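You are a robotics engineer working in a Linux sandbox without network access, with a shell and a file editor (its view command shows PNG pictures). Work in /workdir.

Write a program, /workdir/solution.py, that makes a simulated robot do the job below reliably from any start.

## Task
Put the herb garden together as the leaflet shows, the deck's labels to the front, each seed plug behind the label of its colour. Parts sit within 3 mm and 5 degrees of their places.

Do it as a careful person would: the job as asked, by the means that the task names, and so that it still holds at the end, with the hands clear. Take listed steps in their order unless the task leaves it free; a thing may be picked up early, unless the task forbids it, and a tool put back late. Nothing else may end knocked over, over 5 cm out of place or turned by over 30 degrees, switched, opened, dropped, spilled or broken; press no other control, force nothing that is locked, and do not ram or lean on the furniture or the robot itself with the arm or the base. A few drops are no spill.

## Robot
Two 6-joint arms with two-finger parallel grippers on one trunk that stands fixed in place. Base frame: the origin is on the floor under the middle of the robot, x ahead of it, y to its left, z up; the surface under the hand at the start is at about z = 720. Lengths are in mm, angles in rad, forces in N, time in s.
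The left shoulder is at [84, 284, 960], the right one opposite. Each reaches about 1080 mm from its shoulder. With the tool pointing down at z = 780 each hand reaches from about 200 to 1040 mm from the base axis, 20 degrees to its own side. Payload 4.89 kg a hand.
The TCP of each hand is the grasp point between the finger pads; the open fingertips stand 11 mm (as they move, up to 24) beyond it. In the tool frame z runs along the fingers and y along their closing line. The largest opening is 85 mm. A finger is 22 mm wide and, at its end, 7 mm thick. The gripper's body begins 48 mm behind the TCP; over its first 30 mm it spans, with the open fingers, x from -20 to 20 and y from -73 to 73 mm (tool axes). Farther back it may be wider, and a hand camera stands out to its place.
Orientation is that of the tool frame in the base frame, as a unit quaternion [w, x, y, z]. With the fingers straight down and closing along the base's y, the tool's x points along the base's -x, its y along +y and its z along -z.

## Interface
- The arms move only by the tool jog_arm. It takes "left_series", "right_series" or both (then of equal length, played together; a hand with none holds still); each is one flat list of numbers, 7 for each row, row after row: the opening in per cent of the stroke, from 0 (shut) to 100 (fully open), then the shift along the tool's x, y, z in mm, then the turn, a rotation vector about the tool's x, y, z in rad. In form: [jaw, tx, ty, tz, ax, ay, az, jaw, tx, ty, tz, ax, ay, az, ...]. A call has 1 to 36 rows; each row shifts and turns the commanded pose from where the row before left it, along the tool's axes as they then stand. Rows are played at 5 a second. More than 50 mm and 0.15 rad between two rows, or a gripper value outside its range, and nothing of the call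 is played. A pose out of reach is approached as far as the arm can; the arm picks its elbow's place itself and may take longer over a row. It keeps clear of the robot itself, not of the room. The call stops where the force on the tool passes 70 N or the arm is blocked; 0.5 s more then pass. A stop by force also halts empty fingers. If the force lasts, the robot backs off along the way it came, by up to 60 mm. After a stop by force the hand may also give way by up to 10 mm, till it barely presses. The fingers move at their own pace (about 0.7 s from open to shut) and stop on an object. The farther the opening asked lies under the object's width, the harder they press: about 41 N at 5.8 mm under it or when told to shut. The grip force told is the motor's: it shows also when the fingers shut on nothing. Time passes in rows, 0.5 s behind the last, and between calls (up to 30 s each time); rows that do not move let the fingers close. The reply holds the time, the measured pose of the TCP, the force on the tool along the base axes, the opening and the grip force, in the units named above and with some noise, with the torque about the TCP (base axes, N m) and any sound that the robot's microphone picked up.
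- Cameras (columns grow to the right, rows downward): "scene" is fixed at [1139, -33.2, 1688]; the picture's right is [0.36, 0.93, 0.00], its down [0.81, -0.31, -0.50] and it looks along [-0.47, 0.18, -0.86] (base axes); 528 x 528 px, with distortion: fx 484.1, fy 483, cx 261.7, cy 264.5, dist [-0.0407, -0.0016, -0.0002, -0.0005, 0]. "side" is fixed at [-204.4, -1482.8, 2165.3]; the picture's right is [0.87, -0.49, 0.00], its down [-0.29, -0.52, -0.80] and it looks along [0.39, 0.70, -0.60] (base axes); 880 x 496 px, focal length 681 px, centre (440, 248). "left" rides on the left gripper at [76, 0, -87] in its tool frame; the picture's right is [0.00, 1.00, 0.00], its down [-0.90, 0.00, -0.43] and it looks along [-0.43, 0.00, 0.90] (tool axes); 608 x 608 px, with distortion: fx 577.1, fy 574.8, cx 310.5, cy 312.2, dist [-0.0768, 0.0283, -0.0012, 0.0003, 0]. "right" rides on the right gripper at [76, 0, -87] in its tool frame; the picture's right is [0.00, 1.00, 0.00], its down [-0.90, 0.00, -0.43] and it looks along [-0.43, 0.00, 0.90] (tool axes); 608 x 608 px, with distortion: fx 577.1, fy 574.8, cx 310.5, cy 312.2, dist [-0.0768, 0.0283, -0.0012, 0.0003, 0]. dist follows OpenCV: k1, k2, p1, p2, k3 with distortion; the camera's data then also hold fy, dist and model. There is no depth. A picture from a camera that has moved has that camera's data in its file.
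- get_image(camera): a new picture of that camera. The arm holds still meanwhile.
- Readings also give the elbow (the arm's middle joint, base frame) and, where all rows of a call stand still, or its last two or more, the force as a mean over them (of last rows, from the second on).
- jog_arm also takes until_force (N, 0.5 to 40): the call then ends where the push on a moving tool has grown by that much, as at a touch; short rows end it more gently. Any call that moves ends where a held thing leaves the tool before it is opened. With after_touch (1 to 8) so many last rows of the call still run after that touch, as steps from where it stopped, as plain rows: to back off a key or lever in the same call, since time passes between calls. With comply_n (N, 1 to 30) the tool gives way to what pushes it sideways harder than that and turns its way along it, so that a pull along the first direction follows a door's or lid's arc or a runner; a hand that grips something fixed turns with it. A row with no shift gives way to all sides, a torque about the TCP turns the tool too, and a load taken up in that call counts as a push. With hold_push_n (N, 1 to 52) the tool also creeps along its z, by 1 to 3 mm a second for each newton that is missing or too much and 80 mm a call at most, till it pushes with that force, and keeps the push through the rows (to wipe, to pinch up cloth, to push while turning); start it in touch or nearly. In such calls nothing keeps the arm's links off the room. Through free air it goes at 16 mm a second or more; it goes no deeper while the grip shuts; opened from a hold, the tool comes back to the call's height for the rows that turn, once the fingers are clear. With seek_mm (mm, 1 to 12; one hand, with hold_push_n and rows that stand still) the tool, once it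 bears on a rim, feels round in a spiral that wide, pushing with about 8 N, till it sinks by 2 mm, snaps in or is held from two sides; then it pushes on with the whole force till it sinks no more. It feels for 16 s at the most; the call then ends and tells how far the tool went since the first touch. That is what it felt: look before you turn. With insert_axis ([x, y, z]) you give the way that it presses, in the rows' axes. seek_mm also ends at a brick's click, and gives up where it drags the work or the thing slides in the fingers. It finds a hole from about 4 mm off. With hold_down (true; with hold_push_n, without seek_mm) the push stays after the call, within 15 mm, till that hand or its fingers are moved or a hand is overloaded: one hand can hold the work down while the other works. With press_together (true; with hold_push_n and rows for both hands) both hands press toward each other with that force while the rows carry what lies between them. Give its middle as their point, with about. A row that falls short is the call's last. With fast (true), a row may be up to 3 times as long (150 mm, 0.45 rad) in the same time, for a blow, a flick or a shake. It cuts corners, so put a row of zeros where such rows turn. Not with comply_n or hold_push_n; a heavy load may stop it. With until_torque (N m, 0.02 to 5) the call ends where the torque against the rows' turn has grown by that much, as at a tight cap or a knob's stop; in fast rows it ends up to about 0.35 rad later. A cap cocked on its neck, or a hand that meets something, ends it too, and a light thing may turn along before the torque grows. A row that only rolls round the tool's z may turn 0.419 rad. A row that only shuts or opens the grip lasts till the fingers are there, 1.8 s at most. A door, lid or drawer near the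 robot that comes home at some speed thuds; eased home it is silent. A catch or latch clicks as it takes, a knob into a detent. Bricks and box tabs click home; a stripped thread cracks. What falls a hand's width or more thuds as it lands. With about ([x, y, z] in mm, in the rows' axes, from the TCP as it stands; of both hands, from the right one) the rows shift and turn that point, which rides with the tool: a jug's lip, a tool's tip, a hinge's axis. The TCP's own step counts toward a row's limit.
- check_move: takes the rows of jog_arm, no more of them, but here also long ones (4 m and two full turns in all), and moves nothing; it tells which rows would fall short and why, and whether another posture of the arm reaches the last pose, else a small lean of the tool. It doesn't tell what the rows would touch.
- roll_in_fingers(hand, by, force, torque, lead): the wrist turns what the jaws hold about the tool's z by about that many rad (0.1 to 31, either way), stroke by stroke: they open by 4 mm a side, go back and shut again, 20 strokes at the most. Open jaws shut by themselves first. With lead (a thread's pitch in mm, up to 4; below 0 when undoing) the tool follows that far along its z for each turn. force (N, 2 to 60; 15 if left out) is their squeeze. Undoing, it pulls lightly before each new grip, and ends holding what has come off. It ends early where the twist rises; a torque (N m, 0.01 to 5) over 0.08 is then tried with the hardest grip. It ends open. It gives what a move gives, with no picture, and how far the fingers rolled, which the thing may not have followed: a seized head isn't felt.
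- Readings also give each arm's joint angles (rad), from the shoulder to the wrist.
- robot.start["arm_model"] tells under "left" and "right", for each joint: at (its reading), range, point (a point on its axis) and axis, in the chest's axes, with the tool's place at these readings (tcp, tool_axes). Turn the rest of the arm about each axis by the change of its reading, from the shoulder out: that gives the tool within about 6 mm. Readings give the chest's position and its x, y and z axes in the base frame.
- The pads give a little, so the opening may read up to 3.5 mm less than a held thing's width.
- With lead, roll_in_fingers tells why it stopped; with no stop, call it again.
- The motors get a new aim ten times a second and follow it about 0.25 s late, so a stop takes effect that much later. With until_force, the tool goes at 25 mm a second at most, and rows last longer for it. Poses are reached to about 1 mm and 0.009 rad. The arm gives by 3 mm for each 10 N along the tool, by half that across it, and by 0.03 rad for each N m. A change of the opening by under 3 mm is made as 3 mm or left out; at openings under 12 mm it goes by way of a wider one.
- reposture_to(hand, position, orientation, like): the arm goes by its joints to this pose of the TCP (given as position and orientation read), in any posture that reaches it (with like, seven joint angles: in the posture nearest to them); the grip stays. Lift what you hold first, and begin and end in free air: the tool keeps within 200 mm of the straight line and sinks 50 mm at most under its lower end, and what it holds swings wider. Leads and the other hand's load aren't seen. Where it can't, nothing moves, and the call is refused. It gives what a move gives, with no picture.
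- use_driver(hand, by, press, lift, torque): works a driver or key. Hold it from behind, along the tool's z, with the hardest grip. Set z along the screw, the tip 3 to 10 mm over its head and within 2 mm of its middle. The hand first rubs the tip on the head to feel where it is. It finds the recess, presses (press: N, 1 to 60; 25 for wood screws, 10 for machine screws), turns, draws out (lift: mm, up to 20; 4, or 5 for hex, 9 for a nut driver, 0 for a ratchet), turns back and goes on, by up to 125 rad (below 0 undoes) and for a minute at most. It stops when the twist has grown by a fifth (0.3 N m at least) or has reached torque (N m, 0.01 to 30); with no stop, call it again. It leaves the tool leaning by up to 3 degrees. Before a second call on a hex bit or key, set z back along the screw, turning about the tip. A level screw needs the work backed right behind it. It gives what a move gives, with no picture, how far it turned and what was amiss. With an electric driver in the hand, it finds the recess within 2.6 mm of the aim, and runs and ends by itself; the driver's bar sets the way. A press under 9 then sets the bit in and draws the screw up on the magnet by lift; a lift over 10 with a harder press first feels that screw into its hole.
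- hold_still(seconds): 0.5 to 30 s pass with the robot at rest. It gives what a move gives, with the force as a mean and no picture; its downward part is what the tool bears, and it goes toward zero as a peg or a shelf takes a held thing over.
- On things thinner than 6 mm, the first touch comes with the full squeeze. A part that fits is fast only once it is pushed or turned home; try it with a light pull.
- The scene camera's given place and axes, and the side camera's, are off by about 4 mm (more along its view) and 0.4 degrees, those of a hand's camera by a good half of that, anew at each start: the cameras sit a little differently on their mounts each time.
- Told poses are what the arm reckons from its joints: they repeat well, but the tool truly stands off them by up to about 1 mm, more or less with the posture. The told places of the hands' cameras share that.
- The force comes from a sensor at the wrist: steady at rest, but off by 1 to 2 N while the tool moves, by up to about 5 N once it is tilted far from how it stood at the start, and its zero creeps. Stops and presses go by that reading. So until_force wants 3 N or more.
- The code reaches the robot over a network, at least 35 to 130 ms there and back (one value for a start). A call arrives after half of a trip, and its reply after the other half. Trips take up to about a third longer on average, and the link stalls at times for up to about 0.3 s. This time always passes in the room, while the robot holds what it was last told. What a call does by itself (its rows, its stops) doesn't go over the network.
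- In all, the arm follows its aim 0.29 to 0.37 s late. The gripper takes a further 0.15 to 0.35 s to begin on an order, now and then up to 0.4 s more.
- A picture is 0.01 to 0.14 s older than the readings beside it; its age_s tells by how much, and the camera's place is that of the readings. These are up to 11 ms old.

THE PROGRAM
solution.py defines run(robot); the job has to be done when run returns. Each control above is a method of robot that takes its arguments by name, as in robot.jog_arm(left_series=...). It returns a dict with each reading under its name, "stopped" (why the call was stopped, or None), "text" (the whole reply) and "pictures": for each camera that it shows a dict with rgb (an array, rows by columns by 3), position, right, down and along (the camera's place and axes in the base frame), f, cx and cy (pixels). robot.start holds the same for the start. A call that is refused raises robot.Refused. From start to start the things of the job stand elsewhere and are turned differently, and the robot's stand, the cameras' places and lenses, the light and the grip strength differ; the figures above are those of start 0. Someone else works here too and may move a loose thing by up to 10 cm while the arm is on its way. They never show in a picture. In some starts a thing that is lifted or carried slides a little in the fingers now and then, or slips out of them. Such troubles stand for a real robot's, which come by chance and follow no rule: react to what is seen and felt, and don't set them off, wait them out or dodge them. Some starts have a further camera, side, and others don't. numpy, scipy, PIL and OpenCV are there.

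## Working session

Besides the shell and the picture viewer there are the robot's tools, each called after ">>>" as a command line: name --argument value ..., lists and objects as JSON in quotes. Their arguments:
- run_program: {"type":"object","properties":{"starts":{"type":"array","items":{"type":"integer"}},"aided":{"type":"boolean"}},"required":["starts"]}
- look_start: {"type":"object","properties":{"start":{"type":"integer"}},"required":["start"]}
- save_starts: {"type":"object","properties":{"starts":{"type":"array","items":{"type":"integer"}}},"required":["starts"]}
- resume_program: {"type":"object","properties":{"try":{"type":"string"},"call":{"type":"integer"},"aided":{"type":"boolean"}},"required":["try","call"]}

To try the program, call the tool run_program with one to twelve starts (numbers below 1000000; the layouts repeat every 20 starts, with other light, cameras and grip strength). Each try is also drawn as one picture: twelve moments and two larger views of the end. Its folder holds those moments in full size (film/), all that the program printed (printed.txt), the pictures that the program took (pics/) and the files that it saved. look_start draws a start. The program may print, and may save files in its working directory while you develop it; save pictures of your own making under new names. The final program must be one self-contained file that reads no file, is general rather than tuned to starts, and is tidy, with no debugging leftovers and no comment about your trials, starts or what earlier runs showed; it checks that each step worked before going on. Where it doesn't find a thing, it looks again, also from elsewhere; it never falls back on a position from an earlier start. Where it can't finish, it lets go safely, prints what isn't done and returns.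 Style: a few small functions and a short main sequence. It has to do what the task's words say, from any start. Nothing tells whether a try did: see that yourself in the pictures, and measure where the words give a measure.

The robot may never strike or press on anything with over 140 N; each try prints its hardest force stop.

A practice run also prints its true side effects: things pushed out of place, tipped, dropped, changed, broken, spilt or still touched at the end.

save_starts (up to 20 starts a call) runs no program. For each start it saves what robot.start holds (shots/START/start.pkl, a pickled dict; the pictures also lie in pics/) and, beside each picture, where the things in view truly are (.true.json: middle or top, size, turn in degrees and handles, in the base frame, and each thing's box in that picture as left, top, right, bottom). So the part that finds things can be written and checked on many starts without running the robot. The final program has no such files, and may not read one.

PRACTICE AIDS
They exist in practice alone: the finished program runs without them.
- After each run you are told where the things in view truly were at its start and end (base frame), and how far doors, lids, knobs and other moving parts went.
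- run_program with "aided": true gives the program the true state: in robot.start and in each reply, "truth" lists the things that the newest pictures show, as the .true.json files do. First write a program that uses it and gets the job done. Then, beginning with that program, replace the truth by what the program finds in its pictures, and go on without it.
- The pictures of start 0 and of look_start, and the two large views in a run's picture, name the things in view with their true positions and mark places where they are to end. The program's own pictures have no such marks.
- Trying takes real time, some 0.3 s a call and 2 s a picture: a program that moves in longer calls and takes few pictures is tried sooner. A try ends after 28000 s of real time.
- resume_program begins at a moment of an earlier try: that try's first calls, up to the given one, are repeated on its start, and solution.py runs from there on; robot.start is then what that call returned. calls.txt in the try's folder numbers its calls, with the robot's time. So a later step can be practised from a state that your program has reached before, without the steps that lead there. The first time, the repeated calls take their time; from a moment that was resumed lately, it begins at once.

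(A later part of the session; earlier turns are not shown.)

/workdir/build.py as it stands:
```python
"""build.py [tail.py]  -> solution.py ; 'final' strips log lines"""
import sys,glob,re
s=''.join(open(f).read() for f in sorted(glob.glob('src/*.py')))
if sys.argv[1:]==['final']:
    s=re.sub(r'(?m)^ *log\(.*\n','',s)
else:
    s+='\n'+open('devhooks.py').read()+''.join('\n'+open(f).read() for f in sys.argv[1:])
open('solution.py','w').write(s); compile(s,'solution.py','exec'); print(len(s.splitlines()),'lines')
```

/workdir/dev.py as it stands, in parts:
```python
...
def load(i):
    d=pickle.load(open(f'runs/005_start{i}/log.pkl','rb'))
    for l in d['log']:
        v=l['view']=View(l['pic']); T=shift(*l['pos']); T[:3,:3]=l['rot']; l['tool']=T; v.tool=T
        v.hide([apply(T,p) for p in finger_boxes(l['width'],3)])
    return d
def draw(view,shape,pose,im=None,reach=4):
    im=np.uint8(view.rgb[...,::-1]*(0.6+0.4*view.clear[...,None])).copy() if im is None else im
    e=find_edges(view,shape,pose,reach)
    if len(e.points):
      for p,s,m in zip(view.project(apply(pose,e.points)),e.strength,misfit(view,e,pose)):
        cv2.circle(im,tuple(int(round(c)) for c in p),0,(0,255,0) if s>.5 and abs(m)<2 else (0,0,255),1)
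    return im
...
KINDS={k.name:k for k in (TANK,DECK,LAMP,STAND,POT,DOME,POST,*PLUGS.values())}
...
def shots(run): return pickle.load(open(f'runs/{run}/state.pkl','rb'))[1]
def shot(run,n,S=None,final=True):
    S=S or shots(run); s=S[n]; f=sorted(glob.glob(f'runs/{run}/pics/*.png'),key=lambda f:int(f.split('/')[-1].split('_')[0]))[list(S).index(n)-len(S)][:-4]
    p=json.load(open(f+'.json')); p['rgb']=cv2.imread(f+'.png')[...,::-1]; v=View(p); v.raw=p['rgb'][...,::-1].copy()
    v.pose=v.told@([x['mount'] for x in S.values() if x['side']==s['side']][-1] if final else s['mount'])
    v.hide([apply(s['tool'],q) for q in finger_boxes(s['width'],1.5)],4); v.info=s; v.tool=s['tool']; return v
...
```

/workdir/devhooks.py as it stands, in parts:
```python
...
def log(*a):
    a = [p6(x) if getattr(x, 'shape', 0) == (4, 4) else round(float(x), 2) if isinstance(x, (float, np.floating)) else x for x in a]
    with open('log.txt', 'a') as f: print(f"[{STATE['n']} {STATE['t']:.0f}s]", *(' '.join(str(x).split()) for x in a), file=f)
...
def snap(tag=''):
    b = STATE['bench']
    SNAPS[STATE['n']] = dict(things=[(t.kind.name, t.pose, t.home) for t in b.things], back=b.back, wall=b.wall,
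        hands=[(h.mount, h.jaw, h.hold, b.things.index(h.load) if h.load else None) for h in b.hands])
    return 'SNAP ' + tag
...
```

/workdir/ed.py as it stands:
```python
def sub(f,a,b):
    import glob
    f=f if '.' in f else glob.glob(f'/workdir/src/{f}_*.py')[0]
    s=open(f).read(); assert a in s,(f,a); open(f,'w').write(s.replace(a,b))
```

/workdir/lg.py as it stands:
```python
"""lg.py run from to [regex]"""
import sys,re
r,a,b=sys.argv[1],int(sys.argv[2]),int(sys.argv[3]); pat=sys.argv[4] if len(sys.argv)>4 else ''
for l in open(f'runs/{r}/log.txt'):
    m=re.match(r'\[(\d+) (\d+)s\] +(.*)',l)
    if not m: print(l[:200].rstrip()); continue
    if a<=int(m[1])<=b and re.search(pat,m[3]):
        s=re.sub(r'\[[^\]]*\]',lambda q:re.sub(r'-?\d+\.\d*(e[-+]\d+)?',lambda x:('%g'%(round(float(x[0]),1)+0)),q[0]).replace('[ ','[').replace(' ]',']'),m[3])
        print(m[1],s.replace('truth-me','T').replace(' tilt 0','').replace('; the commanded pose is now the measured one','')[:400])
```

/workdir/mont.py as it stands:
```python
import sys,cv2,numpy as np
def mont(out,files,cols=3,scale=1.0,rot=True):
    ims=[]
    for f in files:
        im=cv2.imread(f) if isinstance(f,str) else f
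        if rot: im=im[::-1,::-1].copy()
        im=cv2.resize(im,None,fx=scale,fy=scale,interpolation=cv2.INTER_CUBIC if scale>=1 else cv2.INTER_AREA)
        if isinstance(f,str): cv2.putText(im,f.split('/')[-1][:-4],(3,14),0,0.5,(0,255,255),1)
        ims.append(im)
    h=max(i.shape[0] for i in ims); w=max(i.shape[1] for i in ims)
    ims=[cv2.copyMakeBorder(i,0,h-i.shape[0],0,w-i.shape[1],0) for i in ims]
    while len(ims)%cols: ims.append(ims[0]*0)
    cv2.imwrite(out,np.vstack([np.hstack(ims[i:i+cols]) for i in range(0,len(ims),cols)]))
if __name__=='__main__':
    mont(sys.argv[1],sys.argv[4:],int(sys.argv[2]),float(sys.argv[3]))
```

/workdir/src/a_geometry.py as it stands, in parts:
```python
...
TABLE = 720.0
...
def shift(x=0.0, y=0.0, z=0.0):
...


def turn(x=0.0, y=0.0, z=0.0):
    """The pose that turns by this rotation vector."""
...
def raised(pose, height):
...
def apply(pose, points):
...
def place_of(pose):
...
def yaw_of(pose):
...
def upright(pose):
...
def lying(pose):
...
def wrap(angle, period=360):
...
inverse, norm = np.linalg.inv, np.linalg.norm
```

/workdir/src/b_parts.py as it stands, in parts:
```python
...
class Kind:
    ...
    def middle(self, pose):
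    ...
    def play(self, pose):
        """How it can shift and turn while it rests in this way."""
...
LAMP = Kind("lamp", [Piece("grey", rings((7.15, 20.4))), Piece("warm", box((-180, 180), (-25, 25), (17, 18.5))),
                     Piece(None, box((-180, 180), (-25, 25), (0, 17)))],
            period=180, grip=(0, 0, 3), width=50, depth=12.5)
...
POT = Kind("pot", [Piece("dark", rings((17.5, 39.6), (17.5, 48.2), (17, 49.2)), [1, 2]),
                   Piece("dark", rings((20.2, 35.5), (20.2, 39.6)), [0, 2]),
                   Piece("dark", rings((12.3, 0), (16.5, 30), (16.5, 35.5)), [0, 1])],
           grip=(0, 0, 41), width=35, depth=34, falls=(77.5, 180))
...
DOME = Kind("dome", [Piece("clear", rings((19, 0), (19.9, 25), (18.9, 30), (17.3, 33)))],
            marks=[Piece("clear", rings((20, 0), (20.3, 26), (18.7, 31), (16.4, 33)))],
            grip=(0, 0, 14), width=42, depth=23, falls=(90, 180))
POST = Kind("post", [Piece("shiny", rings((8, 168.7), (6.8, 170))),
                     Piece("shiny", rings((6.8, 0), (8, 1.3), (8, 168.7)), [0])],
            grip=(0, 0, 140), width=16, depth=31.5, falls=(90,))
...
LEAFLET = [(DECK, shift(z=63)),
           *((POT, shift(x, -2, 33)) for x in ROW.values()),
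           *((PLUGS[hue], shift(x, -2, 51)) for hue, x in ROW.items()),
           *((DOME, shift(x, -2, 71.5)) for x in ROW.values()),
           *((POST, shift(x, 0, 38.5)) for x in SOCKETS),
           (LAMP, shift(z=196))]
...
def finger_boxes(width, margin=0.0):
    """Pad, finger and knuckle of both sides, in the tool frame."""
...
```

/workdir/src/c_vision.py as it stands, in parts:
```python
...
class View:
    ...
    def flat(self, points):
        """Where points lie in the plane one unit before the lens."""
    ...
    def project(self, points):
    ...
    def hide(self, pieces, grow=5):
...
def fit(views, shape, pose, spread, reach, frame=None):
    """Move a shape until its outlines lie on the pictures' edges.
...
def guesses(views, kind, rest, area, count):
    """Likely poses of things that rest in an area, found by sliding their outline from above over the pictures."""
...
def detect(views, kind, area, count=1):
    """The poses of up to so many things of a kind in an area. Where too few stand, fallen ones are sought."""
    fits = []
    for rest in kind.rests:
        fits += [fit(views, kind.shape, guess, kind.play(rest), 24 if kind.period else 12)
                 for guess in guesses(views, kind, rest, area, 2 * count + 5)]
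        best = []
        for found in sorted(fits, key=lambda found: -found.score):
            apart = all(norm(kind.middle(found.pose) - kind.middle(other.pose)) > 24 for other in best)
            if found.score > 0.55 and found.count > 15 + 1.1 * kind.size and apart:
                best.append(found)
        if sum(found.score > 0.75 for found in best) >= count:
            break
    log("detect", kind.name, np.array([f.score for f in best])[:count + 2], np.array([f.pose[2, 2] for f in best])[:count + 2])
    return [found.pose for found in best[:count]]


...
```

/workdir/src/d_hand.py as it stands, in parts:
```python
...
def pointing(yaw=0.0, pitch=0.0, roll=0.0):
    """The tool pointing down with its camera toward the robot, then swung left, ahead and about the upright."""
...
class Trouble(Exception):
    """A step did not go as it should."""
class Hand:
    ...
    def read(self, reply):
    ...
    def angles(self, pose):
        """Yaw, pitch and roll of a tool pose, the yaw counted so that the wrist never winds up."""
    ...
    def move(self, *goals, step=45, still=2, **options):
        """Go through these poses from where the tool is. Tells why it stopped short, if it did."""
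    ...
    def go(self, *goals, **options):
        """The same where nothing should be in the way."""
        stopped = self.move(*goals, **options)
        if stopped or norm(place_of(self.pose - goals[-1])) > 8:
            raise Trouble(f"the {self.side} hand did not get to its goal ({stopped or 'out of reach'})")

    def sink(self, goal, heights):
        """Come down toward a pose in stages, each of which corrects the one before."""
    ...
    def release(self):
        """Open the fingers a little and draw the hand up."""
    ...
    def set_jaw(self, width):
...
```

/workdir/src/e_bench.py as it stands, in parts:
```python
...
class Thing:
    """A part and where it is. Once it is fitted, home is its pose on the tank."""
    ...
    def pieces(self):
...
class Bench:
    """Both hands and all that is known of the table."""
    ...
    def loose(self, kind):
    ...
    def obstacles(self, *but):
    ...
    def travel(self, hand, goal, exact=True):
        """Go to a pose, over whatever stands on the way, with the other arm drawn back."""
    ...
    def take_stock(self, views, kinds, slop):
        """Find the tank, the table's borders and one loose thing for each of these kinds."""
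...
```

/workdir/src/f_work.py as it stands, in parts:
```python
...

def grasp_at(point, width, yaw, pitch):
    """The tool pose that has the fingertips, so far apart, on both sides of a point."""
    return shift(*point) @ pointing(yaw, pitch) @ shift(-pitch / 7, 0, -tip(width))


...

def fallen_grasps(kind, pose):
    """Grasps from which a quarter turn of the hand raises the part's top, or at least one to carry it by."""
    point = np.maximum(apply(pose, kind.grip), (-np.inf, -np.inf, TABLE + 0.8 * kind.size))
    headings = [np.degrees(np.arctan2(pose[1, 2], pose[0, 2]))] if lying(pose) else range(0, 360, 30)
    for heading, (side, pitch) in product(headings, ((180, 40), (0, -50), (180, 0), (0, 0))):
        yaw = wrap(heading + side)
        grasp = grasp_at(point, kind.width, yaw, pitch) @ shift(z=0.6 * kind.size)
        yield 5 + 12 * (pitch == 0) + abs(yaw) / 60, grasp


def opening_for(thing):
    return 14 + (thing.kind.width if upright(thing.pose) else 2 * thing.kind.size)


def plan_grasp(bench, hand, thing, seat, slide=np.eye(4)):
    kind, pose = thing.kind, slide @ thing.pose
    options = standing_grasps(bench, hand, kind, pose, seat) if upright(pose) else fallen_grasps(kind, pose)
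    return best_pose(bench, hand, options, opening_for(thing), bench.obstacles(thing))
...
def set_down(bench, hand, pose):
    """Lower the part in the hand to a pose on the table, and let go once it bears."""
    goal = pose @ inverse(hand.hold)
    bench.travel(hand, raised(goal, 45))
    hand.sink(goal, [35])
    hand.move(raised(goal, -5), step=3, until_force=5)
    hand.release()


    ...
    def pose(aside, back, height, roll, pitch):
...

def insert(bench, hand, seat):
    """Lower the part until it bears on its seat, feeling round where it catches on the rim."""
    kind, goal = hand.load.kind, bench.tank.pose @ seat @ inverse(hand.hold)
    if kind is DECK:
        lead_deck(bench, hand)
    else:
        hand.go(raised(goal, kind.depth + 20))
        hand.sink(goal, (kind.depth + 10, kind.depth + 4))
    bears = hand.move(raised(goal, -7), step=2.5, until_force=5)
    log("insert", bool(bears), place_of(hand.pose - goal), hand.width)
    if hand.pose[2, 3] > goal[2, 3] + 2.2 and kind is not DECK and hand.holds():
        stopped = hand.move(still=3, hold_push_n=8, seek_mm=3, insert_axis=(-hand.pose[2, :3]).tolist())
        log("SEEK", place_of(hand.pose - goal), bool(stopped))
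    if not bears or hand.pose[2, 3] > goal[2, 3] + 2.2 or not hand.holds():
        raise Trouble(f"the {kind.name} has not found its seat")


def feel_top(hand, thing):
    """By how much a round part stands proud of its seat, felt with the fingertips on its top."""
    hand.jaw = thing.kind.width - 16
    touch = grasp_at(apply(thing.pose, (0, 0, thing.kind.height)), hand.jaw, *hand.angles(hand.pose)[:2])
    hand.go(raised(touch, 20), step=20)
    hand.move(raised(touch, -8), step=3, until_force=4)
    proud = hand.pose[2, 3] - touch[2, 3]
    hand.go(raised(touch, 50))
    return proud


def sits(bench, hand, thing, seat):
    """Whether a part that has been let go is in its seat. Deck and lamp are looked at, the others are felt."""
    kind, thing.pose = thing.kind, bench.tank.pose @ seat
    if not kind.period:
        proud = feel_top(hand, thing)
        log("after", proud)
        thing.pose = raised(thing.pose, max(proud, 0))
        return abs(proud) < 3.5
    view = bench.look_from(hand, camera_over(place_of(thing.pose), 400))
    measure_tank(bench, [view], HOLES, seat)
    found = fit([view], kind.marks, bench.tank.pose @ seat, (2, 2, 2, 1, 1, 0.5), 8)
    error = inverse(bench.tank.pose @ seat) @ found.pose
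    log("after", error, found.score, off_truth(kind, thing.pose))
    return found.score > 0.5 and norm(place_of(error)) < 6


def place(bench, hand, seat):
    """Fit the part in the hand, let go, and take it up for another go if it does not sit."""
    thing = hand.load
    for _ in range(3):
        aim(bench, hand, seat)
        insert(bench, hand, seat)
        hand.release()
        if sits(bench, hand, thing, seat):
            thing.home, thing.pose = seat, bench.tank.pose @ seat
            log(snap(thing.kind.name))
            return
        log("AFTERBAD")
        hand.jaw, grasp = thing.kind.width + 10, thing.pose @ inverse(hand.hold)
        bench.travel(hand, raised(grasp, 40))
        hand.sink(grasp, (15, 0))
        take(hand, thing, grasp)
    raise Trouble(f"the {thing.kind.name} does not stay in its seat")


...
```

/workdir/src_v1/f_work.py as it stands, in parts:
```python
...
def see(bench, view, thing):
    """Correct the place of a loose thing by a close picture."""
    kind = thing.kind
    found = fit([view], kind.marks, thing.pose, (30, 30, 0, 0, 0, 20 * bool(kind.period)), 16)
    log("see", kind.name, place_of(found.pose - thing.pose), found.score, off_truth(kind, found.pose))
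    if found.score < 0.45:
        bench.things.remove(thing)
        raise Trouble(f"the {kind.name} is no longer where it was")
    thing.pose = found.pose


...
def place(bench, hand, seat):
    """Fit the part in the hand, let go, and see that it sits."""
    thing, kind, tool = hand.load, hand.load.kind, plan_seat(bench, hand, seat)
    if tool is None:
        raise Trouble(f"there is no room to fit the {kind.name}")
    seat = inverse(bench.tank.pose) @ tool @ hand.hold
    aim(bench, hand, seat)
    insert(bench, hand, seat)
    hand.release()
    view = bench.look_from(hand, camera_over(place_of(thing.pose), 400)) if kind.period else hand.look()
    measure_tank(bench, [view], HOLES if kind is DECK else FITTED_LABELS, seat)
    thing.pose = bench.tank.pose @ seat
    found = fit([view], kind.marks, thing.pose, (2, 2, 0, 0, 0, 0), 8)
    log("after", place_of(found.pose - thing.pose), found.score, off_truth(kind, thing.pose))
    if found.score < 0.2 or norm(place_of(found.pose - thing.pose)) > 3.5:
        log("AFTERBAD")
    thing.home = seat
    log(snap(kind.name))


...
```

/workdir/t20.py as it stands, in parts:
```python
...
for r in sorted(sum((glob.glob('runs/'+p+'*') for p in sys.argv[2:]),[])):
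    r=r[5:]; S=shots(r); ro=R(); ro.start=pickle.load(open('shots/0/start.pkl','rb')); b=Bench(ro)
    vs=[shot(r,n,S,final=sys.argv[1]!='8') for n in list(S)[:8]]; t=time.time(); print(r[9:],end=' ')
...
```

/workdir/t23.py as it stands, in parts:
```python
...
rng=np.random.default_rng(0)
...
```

View /workdir/v/a.png

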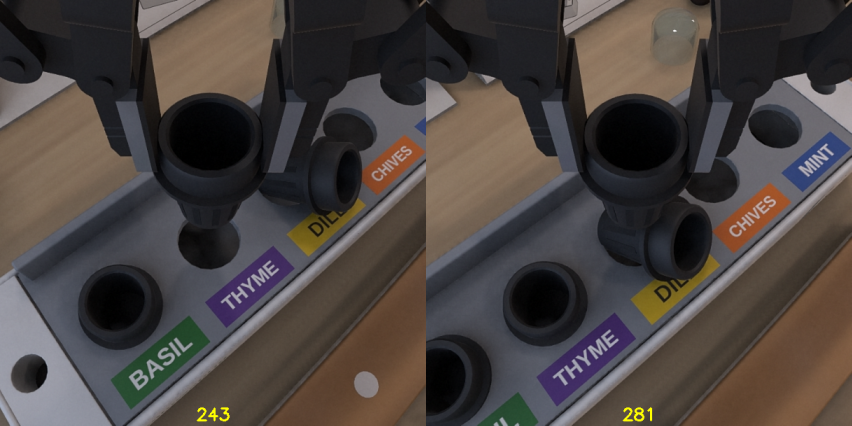

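```bash
cd /workdir && python3 lg.py 019_start1 240 430 'see pot|PICK|TROUB|ASIDE|detect pot' | cut -c1-125 | tail -14; echo; python3 lg.py 019_start7 140 430 'TROUB|ASIDE|detect pot' | cut -c1-125 | tail -12; echo; python3 lg.py 019_start4 140 230 'PICK|hold|TROUB|lead|insert|aim|thing' | grep -v 'thing.*\[0 0 1\]' | cut -c1-135 | head -34
```

```text
341 see pot [0.1 0.2 0] 1.0 T [0 -0.9 -0.7]
341 PICK pot left [376 -18 721.1] [0 0 1] -0.08 [0 0 0]
345 see pot [-0.7 -0.2 0] 0.94 T [0.7 -0.7 -0.7]
361 see pot [-2.2 0.3 0] 0.19 other 0.49 -0.22 T [3 9.4 -6.6] tilt 77
361 TROUBLE there is no room to take the pot
363 TROUBLE there is no room to take the pot
383 detect pot [0.6] [-1]
385 see pot [-1.1 -0.3 0] 0.2 other 0.81 -0.22 T [3.4 9.1 -6.6] tilt 77
385 TROUBLE there is no room to take the pot
405 detect pot [] []
405 TROUBLE no pot is to be seen
423 detect pot [0.7] [0.2]
425 see pot [4.2 0.3 0] 0.35 other 0.91 -0.91 T [-5 3.9 0.6] tilt 77
425 TROUBLE there is no room to take the pot

185 detect pot [1 1 1 1] [1 1 1 1]
223 detect pot [1 1 0.9] [1 1 1]
261 detect pot [1 1] [1 1]
299 detect pot [0.8 0.8] [1 0.2]
319 TROUBLE there is no room to take the pot
321 TROUBLE there is no room to take the pot
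341 detect pot [] []
341 TROUBLE no pot is to be seen
359 detect pot [] []
359 TROUBLE no pot is to be seen
377 detect pot [] []
377 TROUBLE no pot is to be seen

141 thing pot [510.1 -8.1 737.4] [0.7 0.7 0.2] T [0.9 0 0.6] tilt 77
141 thing pot [330.7 126.7 737.4] [-0.9 0.4 0.2] T [0.3 0.3 0.6] tilt 77
141 thing post [326.2 251.5 728] [-1 -0.1 0] 
143 PICK deck left [620.1 449.5 720] [0 0 1] -0.5 [25.2 0 0]
150 hold [0.2 0.6 -0.2 0 -0.7 0] 0.96 6.1 T [-0.4 -0.2 -0.5] yaw 0.1
152 hold [-0.1 0.8 3.3 -0.1 0.3 0] 0.95 6.1 T [-0.8 -0.2 -1.3] tilt 1 yaw -0.0
154 hold [0 0.5 0.2 0 0 0] 0.95 6.1 T [-1.2 -0.4 -0.8] tilt 1 yaw -0.1
154 aim [0.2 0.5 0 0 0 0.1] 0.88 85 T [-0.2 0.1 0] yaw -0.1
158 lead (-3, -3, 66, 7, 2) [-0.2 -0.1 -0.3 -0.1 -0.2 0.2] [0.4 1.6 -1.2] [-0.2 0 0]
159 lead (0.3, 1, 66, 7, 2) [-0.4 -1.3 -0.2 0.5 0.3 0.6] [-3.7 2.2 -0.8] [-0.2 0.2 -0.3]
160 lead (0.3, 1, 65.5, 7, 0) [0 0.1 -1.8 -0.2 -0.4 -0.3] [-3 2.5 3.8] [-0.2 0.1 0]
161 lead (0.3, 1.5, 64.5, 0, 0) [-0.4 0.3 -2.9 0.2 -0.2 -0.2] [-3.8 2.3 9] [-0.1 0.1 0]
162 insert True [1.6 -0.7 4.4] 6.1
162 TROUBLE the deck has not found its seat
171 PICK deck left [618.6 448.9 727.1] [0 0 1] -0.5 [25.2 0 0]
178 hold [-0.2 0.6 4.7 -0.1 -0.1 0] 0.93 6.1 T [0.6 0.3 -1.8] yaw -0.2
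180 hold [-0.2 0.7 0.5 0 -0.1 -0.1] 0.93 6.1 T [-0.8 -0.2 -1.8] yaw -0.5
182 hold [-0.2 -0.2 0 0 0.3 0.1] 0.93 6.1 T [-0.8 0 -1.8] yaw 0.1
182 aim [0.1 0.5 0 0 0 0] 0.92 84 T [-0.6 0.3 0] yaw -0.2
186 lead (-3, -3, 66, 7, 2) [-0.2 0.3 -0.1 0.2 0.1 -0.2] [0.1 0.8 -1.7] [-0.1 0 0]
187 lead (0.3, 1, 66, 7, 2) [0.6 -0.2 1.5 -0.4 -0.1 -0.1] [-1.6 1.8 -5] [-0.1 -0.1 -0.1]
188 lead (0.3, 1, 65.5, 7, 0) [-0.6 0.4 -1 0.1 0.1 0] [-0.3 1.1 -2.1] [-0.1 -0.1 0]
189 lead (0.3, 1.5, 64.5, 0, 0) [0.1 -0.7 -0.9 0.3 -0.2 -0.1] [0.7 1 0.9] [-0.4 0.1 0.1]
190 insert True [0.7 -0.2 2.4] 6.5
190 TROUBLE the deck has not found its seat
217 PICK deck left [618.8 447.7 720] [0 0 1] -0.5 [24.8 0 0]
224 hold [0 0.4 -1.1 0 -0.2 0] 1.0 6.1 T [0.1 0 -1.6] yaw -0.1
226 hold [-0.1 0.5 0 0 0.2 0] 1.0 6.1 T [-0.2 0.2 -1.4] yaw 0.2
228 hold [0.1 0.3 0 0 -0.2 0.1] 1.0 6.1 T [-0.5 0 -1.2] yaw 0.1
228 aim [0.4 0.4 0 0 0 0.1] 0.9 86 T [-0.7 -0.4 0] yaw -0.0
```

```bash
cd /workdir && python3 lg.py 019_start4 240 720 'other|ASIDE|TROUB|SEEK|post' | cut -c1-125 | grep -v 'other 0.[0-5]' | head -32; echo; python3 lg.py 019_start8 405 470 'hold|aim|insert|SEEK|TROUB|after|PICK' | cut -c1-100| tail -17; echo;  python3 lg.py 019_start11 43 130 'hold|aim|insert|SEEK|TROUB|after|PICK' | cut -c1-120
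```

```text
309 ASIDE pot [453.5 -9.9 720] [0 27.5 0] [0 0 1] 91.93
336 see pot [2.1 -2.5 0] 0.11 other 1.0 -0.22 T [-5 8.1 -6.6] tilt 77
343 ASIDE pot [477.5 -9.9 732] [0 0 0] [-1 0 0.2] 84.78
357 ASIDE pot [453.5 -9.9 720] [0 -37.5 0] [0 0 1] 91.93
485 see dome [0.9 -0.4 0] 0.64 other 0.64 1.0 T [1.4 0.2 -0.5]
505 see dome [0.6 -0.4 0] 0.62 other 0.62 1.0 T [1.2 0.1 -0.5]
525 see dome [0.8 0 0] 0.68 other 0.68 1.0 T [1.2 0 -0.5]
528 TROUBLE the right hand did not get to its goal (stopped in row 1 (right hand): the force on the tool changed by as much a
532 see dome [-0.1 0 0] 0.67 other 0.67 1.0 T [1.3 0.1 -0.5]
535 TROUBLE the right hand did not get to its goal (stopped in row 1 (right hand): the force on the tool changed by as much a
554 posts [0.8 114 0.1 89]
554 detect post [0.8 0.6] [0 0]
557 see dome [1 -0.2 0] 0.67 other 0.67 1.0 T [-115.4 -38.4 3.5] tilt 90
577 see dome [0.5 -0.6 0] 0.71 other 0.71 1.0 T [0.9 0.5 -0.5]
591 SEEK [-1.5 0 -1.1] False
598 see dome [2.2 -1.9 0] 0.39 other 0.78 -0.04 T [-2.1 1.2 0.1] tilt 90
605 ASIDE dome [453.5 -12.9 720.1] [0 -49.8 0] [0 0 1] 92.15
612 see dome [6 0.6 0] 0.41 other 0.68 1.0 T [4.9 -0.4 -7.3]
633 see post [0.2 -0.5 0] 0.85 other 0.84 1.0 
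633 PICK post left [824.4 233.2 724.5] [0 0 1] -0.08 [0 0 0]
637 see post [0.6 0.1 0] 0.86 
651 SNAP post
651 TROUBLE there is no room to take the post
653 TROUBLE there is no room to take the post
671 posts [0 173 0 97]
671 detect post [0.9 0.8 0.7] [0 0 0]
671 TROUBLE there is no room to take the post
689 posts [0 100 0.1 159]
689 detect post [0.8 0.8 0.7] [0 0 0]
689 TROUBLE there is no room to take the post
707 posts [0 94 0 108]
707 detect post [0.9 0.8 0.7] [0 0 0]

420 after 3.02
423 PICK lamp right [489.2 -42.2 720] [0 0 1] -1.22 [78.4 0 0]
430 hold [-0.1 1.1 -0.4 0 -0.7 -0.2] 1.0 50.2 
432 hold [0 -0.1 -0.5 0 -0.2 0] 0.84 50.2 
434 hold [-0.2 0 0.9 0 0.1 0] 0.86 50.2 
434 aim [-1 -0.8 0 0 0 -0.6] 0.86 63 T [-0.7 -1.5 0] yaw 0.4
438 insert True [0.6 -0.1 7.1] 50.2
439 SEEK [2.7 0 6.9] False
439 TROUBLE the lamp has not found its seat
448 PICK lamp right [490.1 -42.8 719.8] [0 0 1] -1.22 [78 0 0]
455 hold [-0.3 2.1 -0.7 0 -0.1 -0.1] 1.0 50.2 
457 hold [0.2 -0.3 0.2 0 -0.2 0] 0.84 50.2 
459 hold [-0.2 -0.1 -0.1 0 -0.1 0] 0.88 50.2 
459 aim [-0.4 -0.2 0 0 0 0.1] 0.92 62 T [-0.5 -1.9 0] yaw 0.3
463 insert True [0.4 0.1 0.9] 50.2
467 aim [-0.1 -1.9 0 0 0 0.6] 0.41 36 T [1.4 -2.1 0] yaw -0.2
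467 after [-0.7 -0.6 -0.9 -1.1 0.7 0.2] 0.98 

46 PICK deck left [567.4 486.4 720] [0 0 1] -1.19 [6.1 0 0]
52 TROUBLE the left hand did not get to its goal (stopped in row 5 (left hand): the held thing left the tool)
74 PICK deck left [568.3 487.1 720] [0 0 1] -3.94 [6.5 15 0]
81 hold [-0.2 0.6 -0.9 0 0.2 0] 1.0 6.0 T [1.2 -0.9 -1.6] yaw 0.4
83 hold [-0.2 0.4 -1.5 -0.1 0.3 -0.1] 1.0 6.0 T [-0.7 -2.3 -2.5] tilt 1 yaw 0.3
85 hold [-0.1 -0.1 0.8 0 -0.1 0.1] 0.99 6.0 T [-0.7 -2.2 -1.5] tilt 1 yaw 0.2
85 aim [0.6 -1.1 0 0 0 0.1] 0.96 90 T [0.8 -0.4 0] yaw 0.3
93 insert True [2.1 -0.4 3.4] 6.5
93 TROUBLE the deck has not found its seat
116 PICK deck left [573.1 481 720] [0 0 1] -1.38 [5.1 0 0]
123 hold [-0.3 0.9 -0.5 0 0.2 -0.1] 0.94 6.0 T [1.4 -0.8 -0.9] yaw -0.2
125 hold [-2.5 0.2 9.3 -0.2 7.9 -0.1] 0.92 6.0 T [0.1 -1 -1.2] tilt 8 yaw 0.4
127 hold [-0.2 -0.6 0.4 -0.1 -0.4 0] 0.92 6.0 T [0.5 -0.8 -0.9] tilt 1 yaw 0.0
127 aim [0.6 -0.8 0 0 0 -0.1] 0.94 85 T [0.8 -0.1 0] yaw 0.4
```

```bash
cd /workdir && cat > st.py <<'E'
"""st.py prefixes: insert heights / after values / seeks by kind"""
import sys,glob,re,collections,numpy as np
R=collections.defaultdict(list)
for d in sum((glob.glob(f'runs/{p}*') for p in sys.argv[1:]),[]):
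    for l in open(d+'/log.txt'):
        m=re.search(r'PICK (?:\w+ )?(deck|pot|plug|dome|post|lamp).*\[([^\]]*)\]\s*$',l)
        if m: k=m[1]; p=abs(round(float(m[2].split()[1])))
        m=re.search(r'insert True \[(.*)\]',l)
        if m: R[k,'insert'].append(float(m[1].split()[2]))
        m=re.search(r'after (-?[\d.]+)\s*$',l)
        if m: R[k,'after%d'%p].append(float(m[1]))
        m=re.search(r'after (\[.*?\] [\d.]+)',l)
        if m and len(m[1].split())>6: v=np.array(m[1].replace('[','').replace(']','').split(),float); R[k,'aftz'].append(v[2]); R[k,'aftxy'].append(np.hypot(*v[:2])); R[k,'tilt'].append(np.hypot(*v[3:5])); R[k,'score'].append(10*v[6])
for k in sorted(R): a=np.sort(R[k]); print(*k,len(a),'min %.1f med %.1f'%(a[0],np.median(a)),'top',a[-6:].round(1))
E
python3 st.py 019; grep -E '^(526|527|528|534|535) ' runs/019_start4/calls_full.txt | cut -c1-60,170-330 | sed 's/  */ /g'; python3 lg.py 019_start4 525 557 PICK
```

```text
deck aftxy 8 min 0.1 med 0.7 top [0.6 0.7 0.7 0.7 0.8 0.9]
deck aftz 8 min -1.0 med -0.6 top [-0.8 -0.7 -0.5 -0.4 -0.4  0.5]
deck insert 11 min -1.2 med 0.4 top [0.4 0.8 1.1 2.4 3.4 4.4]
deck score 8 min 9.5 med 10.0 top [10. 10. 10. 10. 10. 10.]
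deck tilt 8 min 0.2 med 0.6 top [0.4 0.5 0.6 0.7 0.7 0.8]
dome after0 23 min -1.9 med -0.9 top [-0.7 -0.4 -0.   0.2  0.2  0.2]
dome after15 2 min 0.1 med 0.6 top [0.1 1. ]
dome insert 25 min -5.7 med -0.2 top [ 0.2  0.3  0.4  0.4  0.6 10.8]
lamp aftxy 4 min 1.0 med 1.3 top [1.  1.2 1.5 1.7]
lamp aftz 4 min -1.1 med -0.8 top [-1.1 -0.9 -0.8 -0.6]
lamp insert 5 min -0.7 med 0.4 top [-0.7  0.   0.4  0.9  7.1]
lamp score 4 min 9.7 med 9.8 top [9.7 9.7 9.8 9.9]
lamp tilt 4 min 1.2 med 1.3 top [1.2 1.2 1.3 1.4]
plug after0 24 min -0.8 med -0.0 top [0.3 0.4 1.1 1.2 1.2 1.2]
plug after15 3 min 3.5 med 3.5 top [3.4 3.6 3.6]
plug insert 27 min -2.2 med -0.5 top [-0.1 -0.1 -0.   0.   0.3  1.4]
post after0 7 min 0.6 med 1.0 top [0.9 0.9 1.  1.1 1.4 1.6]
post after15 2 min 2.6 med 2.8 top [2.6 3. ]
post insert 9 min -0.1 med 0.4 top [0.3 0.4 0.6 1.1 1.3 1.3]
pot after0 34 min 0.1 med 0.6 top [1.  1.  1.1 1.3 1.3 1.4]
pot after15 1 min 2.1 med 2.1 top [2.1]
pot insert 35 min -2.4 med -0.2 top [0.3 0.5 0.5 0.7 0.7 0.9]
526 jog_arm {'right_series': 5} None | clock: 982.9 ; positi26, -0.06, 0.01] ; width: 56.5 ; grasp_force: 0.1
527 jog_arm {'right_series': 3, 'until_force': 8} None | clo0.49] ; torque: [0.2, -0.07, 0.0] ; width: 56.5 ; grasp_force: 0.1
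528 jog_arm {'right_series': 3, 'until_force': 8} stopped ine row's line, as far along as the tool got | clock: 986.4 ; position: [683.0, -370.6, 769.1] ; wrist_force: [-0.4, -1.2, 1.6] ; torque: [0.21, -0.05, -0.02] ; wi
534 jog_arm {'right_series': 3, 'until_force': 8} None | clo11] ; torque: [0.25, -0.14, 0.02] ; width: 56.5 ; grasp_force: 0.0
535 jog_arm {'right_series': 3, 'until_force': 8} stopped ine row's line, as far along as the tool got | clock: 997.8 ; position: [682.8, -370.6, 768.3] ; wrist_force: [-0.4, -0.8, 0.9] ; torque: [0.1, -0.04, 0.0] ; width
525 PICK dome right [682.8 -371 720] [0 0 1] -0.08 [0 0 0]
532 PICK dome right [682.7 -371.1 720] [0 0 1] -0.08 [0 0 0]
557 PICK dome right [815.4 -387.6 720] [0 0 1] -0.08 [0 0 0]
```

```bash
cd /workdir && python3 lg.py 019_start4 0 560 'detect dome|thing dome' | cut -c1-110; python3 - <<'E'
from dev import *
N=pickle.load(open('runs/019_start4/state.pkl','rb'))[0]
for n in list(N)[1:3]: print(n,[place_of(b)[:2].round() for a,b,c in N[n]['things'] if a=='dome'])
S=shots('019_start4'); last=None
for n,s in S.items():
    p=[(t['centre']) for t in s['truth'] or [] if 'dome' in t['name'] and t.get('tilt',0)>30]
    if p and p!=last: print(n,p,end=' '); last=p
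print([n for n in S if n>650][:8], [n for n in shots('019_start7') if n>321][:8])
E
```

```text
43 detect dome [1 1 1 1 1 0.7 0.6] [1 1 1 1 1 1 1]
141 detect dome [1 1 1 1 0.8 0.7 0.6] [1 1 1 1 1 1 1]
141 thing dome [782.4 -258.6 736.5] [0 0 1] T [1.6 -0.4 -0.5]
141 thing dome [814.3 -387.5 736.5] [0 0 1] T [-114.3 -36.5 4.5] tilt 90
141 thing dome [810.6 -155 736.5] [0 0 1] T [1.4 0 -0.5]
141 thing dome [682.2 -370.9 736.5] [0 0 1] T [1.8 -0.1 -0.5]
141 thing dome [701.5 -424 736.5] [0 0 1] T [-1.5 0 4.5] tilt 90
215 detect dome [1 1 1 1 0.8 0.8 0.7] [1 1 1 1 1 1 1]
554 detect dome [1 1 0.8 0.7 0.7] [1 1 0 0 0]
215 [array([ 814., -387.]), array([ 682., -371.]), array([ 810., -155.]), array([ 782., -259.]), array([326., 130.])]
240 [array([ 814., -387.]), array([ 682., -371.]), array([ 810., -155.]), array([ 782., -259.]), array([326., 130.])]
82 [[698.0, -421.0, 741.0]] 126 [[700.0, -424.0, 741.0]] 532 [[700.0, -425.0, 740.0]] 539 [[700.0, -426.0, 740.0]] 605 [[699.0, -426.0, 801.0]] [656, 658, 660, 662, 665, 667, 669, 671] [326, 328, 330, 332, 335, 337, 339, 341]
```

```bash
cd /workdir && cat > t25.py <<'E'
# offline: every survey of these runs against the truth; prints what is missed or false
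from dev import *
import dev
class R: pass
SC={}
def lg(tag,*a):
    if tag=='detect': SC[a[0]]=','.join('%d%s'%(100*x,'' if u>.9 else 'L' if u>-.5 else 'I') for x,u in zip(a[1],a[2]))
dev.log=lg
def surveys(r):
    S=shots(r); ns=list(S); L=open(f'runs/{r}/log.txt').read(); import re
    for n in sorted({int(x) for x in re.findall(r'\[(\d+) \d+s\] detect tank',L)}):
        if n>60: yield n,S,ns[ns.index(n)-7:ns.index(n)+1]
if __name__=='__main__':
  for r in sys.argv[1:]:
    for n,S,ns in surveys(r):
        ro=R(); ro.start=pickle.load(open('shots/0/start.pkl','rb')); b=Bench(ro)
        b.things=[Thing(KINDS[a],P,h) for a,P,h in S[n]['things'] if h is not None]; b.tank=b.things[0]
        kinds=[k for k,_ in LEAFLET][len(b.things)-1:]; t0=time.time(); SC.clear()
        b.take_stock([shot(r,m,S) for m in ns],kinds,3)
        T={tuple(t['centre']):t for m in ns for t in S[m]['truth'] if t.get('tilt',0)>30 and 720<t['centre'][2]<760}
        out=[]
        for c,t in T.items():
            me=min((x for x in b.things if x.kind.name.split()[-1] in t['name']),key=lambda x:norm(x.kind.middle(x.pose)-c)); d=norm(me.kind.middle(me.pose)-c)
            out.append('%s%d:%s'%(t['name'][-4:],t['tilt'],'MISS' if d>15 else '%d/%d'%(np.degrees(np.arccos(me.pose[2,2].clip(-1,1))),np.degrees(np.arctan2(me.pose[1,2],me.pose[0,2])))))
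        print(r[9:],n,*out,'|',SC.get('pot'),'|',SC.get('dome'),'|',SC.get('post'),*[np.int32(POST.middle(t.pose)[:2]) for t in b.loose(POST) if lying(t.pose)],'%.0fs'%(time.time()-t0),flush=True)
E
python3 - <<'E'
from ed import sub
sub('c','''    return [shift(*grid[i, j]) @ turn(z=best_yaw[i, j]) @ rest
            for i, j in sorted(peaks, key=lambda peak: -best[tuple(peak)])[:count]]''','''    return [shift(*grid[i, j]) @ turn(z=best_yaw[i, j] + spin) @ rest
            for i, j in sorted(peaks, key=lambda peak: -best[tuple(peak)])[:count]
            for spin in range(0, 360, 90 if lying(rest) else 360)]''')
sub('c','''    step, slop = np.zeros(6), views[0].slop
''','''    step, slop = np.zeros(6), views[0].slop
    views = [view for view in views if abs(view.flat(place_of(pose))).max() < 1.0] or views
''') if 0 else None
E
python3 t25.py 019_start0 019_start1 > o1.txt 2>&1 & python3 t25.py 019_start4 019_start7 > o2.txt 2>&1; wait; cat o1.txt o2.txt | awk 'NR%2'
```

```text
0 151 dome180:0/0  pot77:77/-29  pot68:MISS | 100,100L,99,93 | 100,100,99,99,83 | 95L,88L,64L [313 411] 16s
0 232 dome180:0/0  pot77:77/-29 | 100,100L,98 | 100,100,100,99,76 | 81L,70L,68L [197 538] 15s
0 304 dome180:0/0  pot77:77/-30 | 99L,97 | 100,100,100,100,82 | 88L,76L,69L [198 541] 14s
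0 364 dome180:0/0  pot77:77/-30 | 100,100L | 100,100,100,100,85,72 | 92L,78L,67L [315 411] 13s
1 146  pot77:MISS dome180:0/0  pot77:77/10 | 97,94,90,77L | 100,100,98,98 | 87L,67L,62L [336 461] 20s
1 227  pot77:77/-11 dome180:0/0  pot77:MISS | 100,99,98L | 100,100,98,97,59L | 81L,65L,62L [336 460] 17s
1 307  pot77:77/3 dome180:0/0  pot77:77/109 | 57L,56L | 100,100,98,97,86I,58L | 71L,69L,65L [356 459] 14s
1 383 dome180:0/0  pot77:77/-170 | 59L | 100,100,100,98,55L | 90L,67L,62L [336 461] 14s
1 423 dome180:180/0  pot77:77/16 | 74L | 100,100I,99,99 | 93L,63L,62L [336 461] 14s
4 215  pot77:77/47 dome90:0/0  pot77:77/154 | 99,99,98L,97L,93 | 100,100,98,98,80,67,67 | 94L,84L,71L [326 251] 16s
4 671 | None | None | 94L,88L,67L [326 251] 6s
4 707 | None | None | 97L,91L,73L [325 251] 6s
7 185  pot77:77/-170 dome90:0/0 | 100,98,96,96,59L | 100,100,100,100,78,58,57 | 85L,70L,66L [793 109] 16s
7 261  pot77:77/-171 dome90:0/0 | 100,98,55L | 100,100,97,93,77,66 | 83L,70L,61L [793 110] 15s
7 341  pot77:77/-171 dome90:0/0 | 65L | 100,100,98,97,81,55,55 | 86L,75L,71L [791 110] 12s
7 377  pot77:77/-171 dome90:0/0 | 59L | 100,100,100,98,85,61,60 | 84L,77L,59L [791 109] 12s
```

```bash
cd /workdir && cat > t26.py <<'E'
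from t25 import *
ims=[]
for r,n0,k,c,yaw in (('019_start7',341,POT,(735,218),-171),('019_start1',383,POT,(609,394),16),('019_start0',232,POST,(314,411),0)):
    n,S,ns=[x for x in surveys(r) if x[0]==n0][0]; vs=[shot(r,m,S) for m in ns]
    for v in vs:
        v.slop=3
        for a,P,h in S[n]['things']:
            if h is not None or a in('stand','lamp'): v.hide(Thing(KINDS[a],P).pieces(),3)
    P=shift(*c)@turn(z=yaw)@k.rests[1]; f=fit(vs,k.shape,P,k.play(P),12); print(f.score); row=[]
    for v in vs:
        p=v.project(k.middle(P))
        if p.min()>0 and p.max()<608:
            g=2.5 if k is POT else 1.2; M=np.float32([[g,0,140-g*p[0]],[0,g,140-g*p[1]]]); row.append(cv2.warpAffine(draw(v,k.shape,f.pose),M,(280,280)))
    ims+=(row+[row[0]*0]*4)[:4]
mont('v/a.png',ims,4,1,False)
E
python3 t26.py
```

```text
0.5843319513247749
0.9038213662207485
0.681733444275172
```

View /workdir/v/a.png

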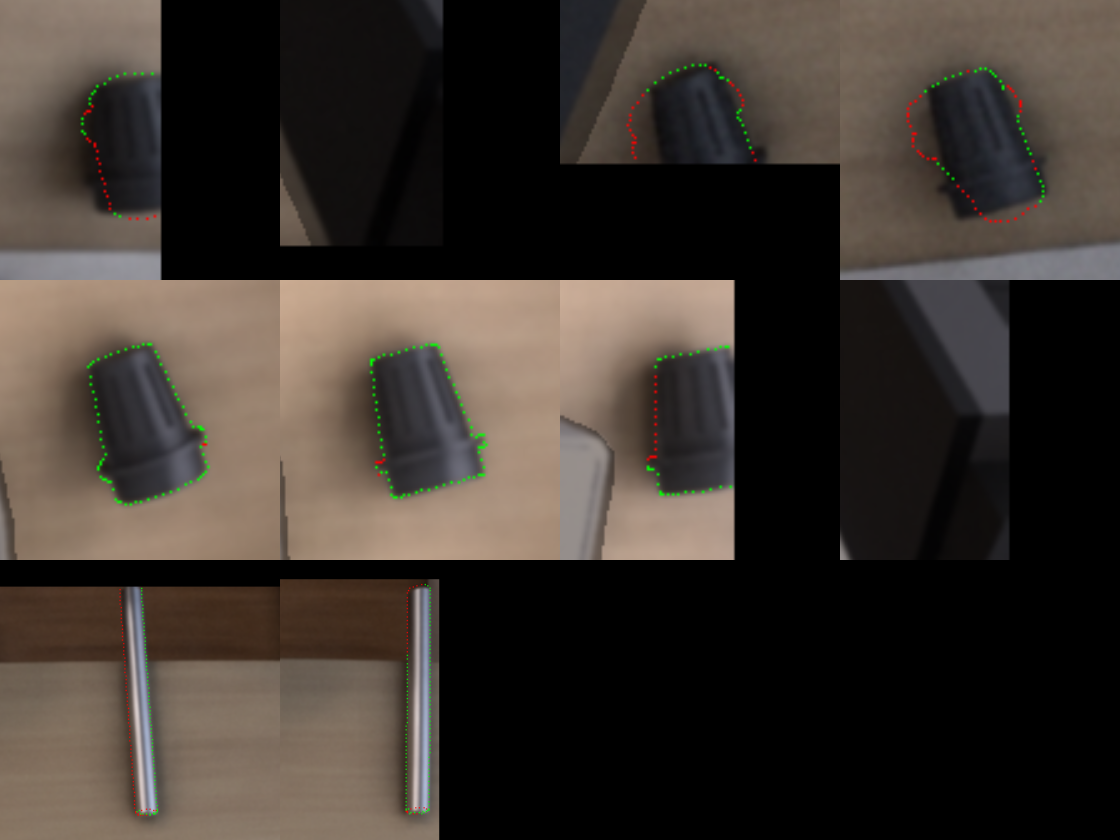

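```bash
cd /workdir
cat > t27.py <<'E'
from t25 import *
for r,n0,k,c in (('019_start7',341,POT,(735,218)),('019_start7',261,POT,(735,218)),('019_start1',383,POT,(609,394)),('019_start1',307,POT,(609,394)),('019_start1',423,POT,(609,394))):
    n,S,ns=[x for x in surveys(r) if x[0]==n0][0]; vs=[shot(r,m,S) for m in ns]
    for v in vs:
        v.slop=3
        for a,P,h in S[n]['things']:
            if h is not None or a in('stand','lamp'): v.hide(Thing(KINDS[a],P).pieces(),3)
    G=[g for g in guesses(vs,k,k.rests[1],((200,805),(-490,655)),7) if norm(k.middle(g)[:2]-c)<30]
    print([np.int32(np.r_[k.middle(g)[:2]-c,yaw_of(g)]) for g in G[::4]],[(reach,np.int32([100*fit(vs,k.shape,g,k.play(g),reach).score for g in G[:4]])) for reach in (12,24)])
E
python3 t27.py
```

```text
[array([ -2, -13,   0], dtype=int32)] [(12, array([42, 49, 64, 35], dtype=int32)), (24, array([94, 52, 53, 43], dtype=int32))]
[array([   2,   -3, -119], dtype=int32), array([  5, -23, 107], dtype=int32)] [(12, array([49, 44, 55, 61], dtype=int32)), (24, array([67, 95, 94, 56], dtype=int32))]
[array([   1,   -9, -172], dtype=int32)] [(12, array([60, 40, 89, 39], dtype=int32)), (24, array([47, 41, 90, 37], dtype=int32))]
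[array([ -4, -11,   0], dtype=int32)] [(12, array([50, 55, 55, 29], dtype=int32)), (24, array([92, 39, 57, 29], dtype=int32))]
[array([   1,   -9, -172], dtype=int32)] [(12, array([65, 29, 80, 36], dtype=int32)), (24, array([65, 39, 91, 37], dtype=int32))]
```

```bash
cd /workdir && python3 - <<'E'
from ed import sub
sub('c','24 if kind.period else 12)','24 if kind.period or lying(rest) else 12)')
sub('c','key=lambda found: -found.score):','key=lambda found: -found.score - 0.1 * upright(found.pose)):')
sub('c','found.score > 0.75 for','found.score > 0.87 for')
s=open('src/f_work.py').read()
def rep(a,b,new):
    global s
    i=s.index(a); j=s.index(b,i+1); s=s[:i]+new+s[j:]
rep('def fallen_grasps','def opening_for','''def fallen_grasps(kind, pose):
    """Leaning grasps from which a quarter turn of the hand raises the part's top, and dearer ones to carry it by."""
    top = np.maximum(apply(pose, kind.grip), (-np.inf, -np.inf, TABLE + 0.8 * kind.size))
    leans = [(5, top, 180, 40, 0), (5, top, 0, -50, 0)]
    for side, pitch, roll in product((0, 180), (0, 25, -25), (0, 14, -14, 28, -28) if lying(pose) else [0]):
        leans.append((17 + abs(pitch) / 25 + roll ** 2 / 100, kind.middle(pose), side, pitch, roll))
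    headings = [np.degrees(np.arctan2(pose[1, 2], pose[0, 2]))] if lying(pose) else range(0, 360, 30)
    fingers = np.vstack(finger_boxes(2 * kind.size + 14))
    for heading, (cost, point, side, pitch, roll) in product(headings, leans):
        yaw = wrap(heading + side)
        grasp = grasp_at(point, kind.width, yaw, pitch, roll)
        spare = (apply(grasp, fingers)[:, 2].min() - TABLE - 0.5) / -grasp[2, 2]
        if spare > 1:
            yield cost + abs(yaw) / 60, grasp @ shift(z=min(spare, 0.6 * kind.size))


''')
s=s.replace("def grasp_at(point, width, yaw, pitch):","def grasp_at(point, width, yaw, pitch, roll=0):").replace("pointing(yaw, pitch) @ shift(-pitch / 7","pointing(yaw, pitch, roll) @ shift(-pitch / 7")
s=s.replace('''    hand.move(raised(goal, -5), step=3, until_force=5)
''','''    hand.move(raised(goal, -5), step=3, until_force=5)
    hand.load.pose = pose
''')
s=s.replace('''        hand.go(raised(goal, kind.depth + 20))
        hand.sink(goal, (kind.depth + 10, kind.depth + 4))''','''        hand.go(raised(goal, kind.depth + 35))
        hand.sink(goal, (kind.depth + 12, kind.depth + 4))''')
s=s.replace('''    if not bears or hand.pose[2, 3] > goal[2, 3] + 2.2 or not''','''    if not bears or hand.pose[2, 3] > goal[2, 3] + (3 if kind is LAMP else 5.5) or not''')
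s=s.replace('''    hand.jaw = thing.kind.width - 16
    touch = grasp_at(apply(thing.pose, (0, 0, thing.kind.height)), hand.jaw, *hand.angles(hand.pose)[:2])
''','''    hand.jaw, (yaw, pitch, _) = thing.kind.width - 16, hand.angles(hand.pose)
    touch = grasp_at(apply(thing.pose, (0, 0, thing.kind.height + abs(pitch) / 8)), hand.jaw, yaw, pitch)
''')
s=s.replace("        return abs(proud) < 3.5","        return -4 < proud < 3")
s=s.replace('''    return found.score > 0.5 and norm(place_of(error)) < 6''','''    thing.pose = found.pose
    return found.score > 0.5 and norm(place_of(error)) < 3 and error[2, 2] > np.cos(np.radians(3))''')
s=s.replace('''        insert(bench, hand, seat)
        hand.release()
''','''        insert(bench, hand, seat)
        yaw, pitch, _ = hand.angles(hand.pose)
        hand.release()
''')
s=s.replace('''        hand.jaw, grasp = thing.kind.width + 10, thing.pose @ inverse(hand.hold)''','''        hand.jaw, grasp = kind.width + 10, grasp_at(apply(thing.pose, kind.grip), kind.width, yaw, pitch)''')
s=s.replace('''    thing = hand.load
    for _ in range(3)''','''    thing, kind = hand.load, hand.load.kind
    for _ in range(3)''').replace('snap(thing.kind.name)','snap(kind.name)').replace('{thing.kind.name} does not','{kind.name} does not')
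open('src/f_work.py','w').write(s)
sub('d',"'out of reach'","'it fell short'")
E
python3 t23.py | grep -c NONE
cat > x3.py <<'E'
DROPS={0,1,7,2}
def layout(robot):
    d=[norm(np.array(pickle.load(open(f'/workdir/shots/{i}/start.pkl','rb'))['left_position'])-robot.start['left_position']) for i in range(20)]
    return int(np.argmin(d)) if min(d)<5 else -1
_aim=aim; DONE=set()
def aim(b,h,seat):
    i=layout(b.left.robot); n=sum(t.home is not None for t in b.things)-1; k=h.load.kind
    if i not in DROPS or n in DONE or n not in (4,8,10,14,16,17): return _aim(b,h,seat)
    DONE.add(n); rng=np.random.default_rng(i*100+n); pts=b.obstacles(h.load); x0,y0,_=place_of(h.pose)
    spots=[(x,y) for x in np.arange(max(b.back-400,400),b.back-80,20) for y in np.arange(max(b.edge+200,-450),450,20) if y*h.sign>-100]
    s=max(spots,key=lambda s:min(norm(pts[:,:2]-s,axis=1).min(),120 if k is POST else 70)-np.hypot(s[0]-x0,s[1]-y0)/20)
    pitch={POST:8,POT:25,DOME:-30}.get(k,-55); yaw=rng.uniform(-40,40)
    b.travel(h,grasp_at((*s,TABLE+k.grip[2]+rng.uniform(15,50)),k.width,yaw,pitch),exact=False)
    h.set_jaw(85); log('DROPPED',k.name,np.array(s)); raise Trouble('test drop '+k.name)
E
python3 build.py x3.py
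```

```text
0
1151 lines
```

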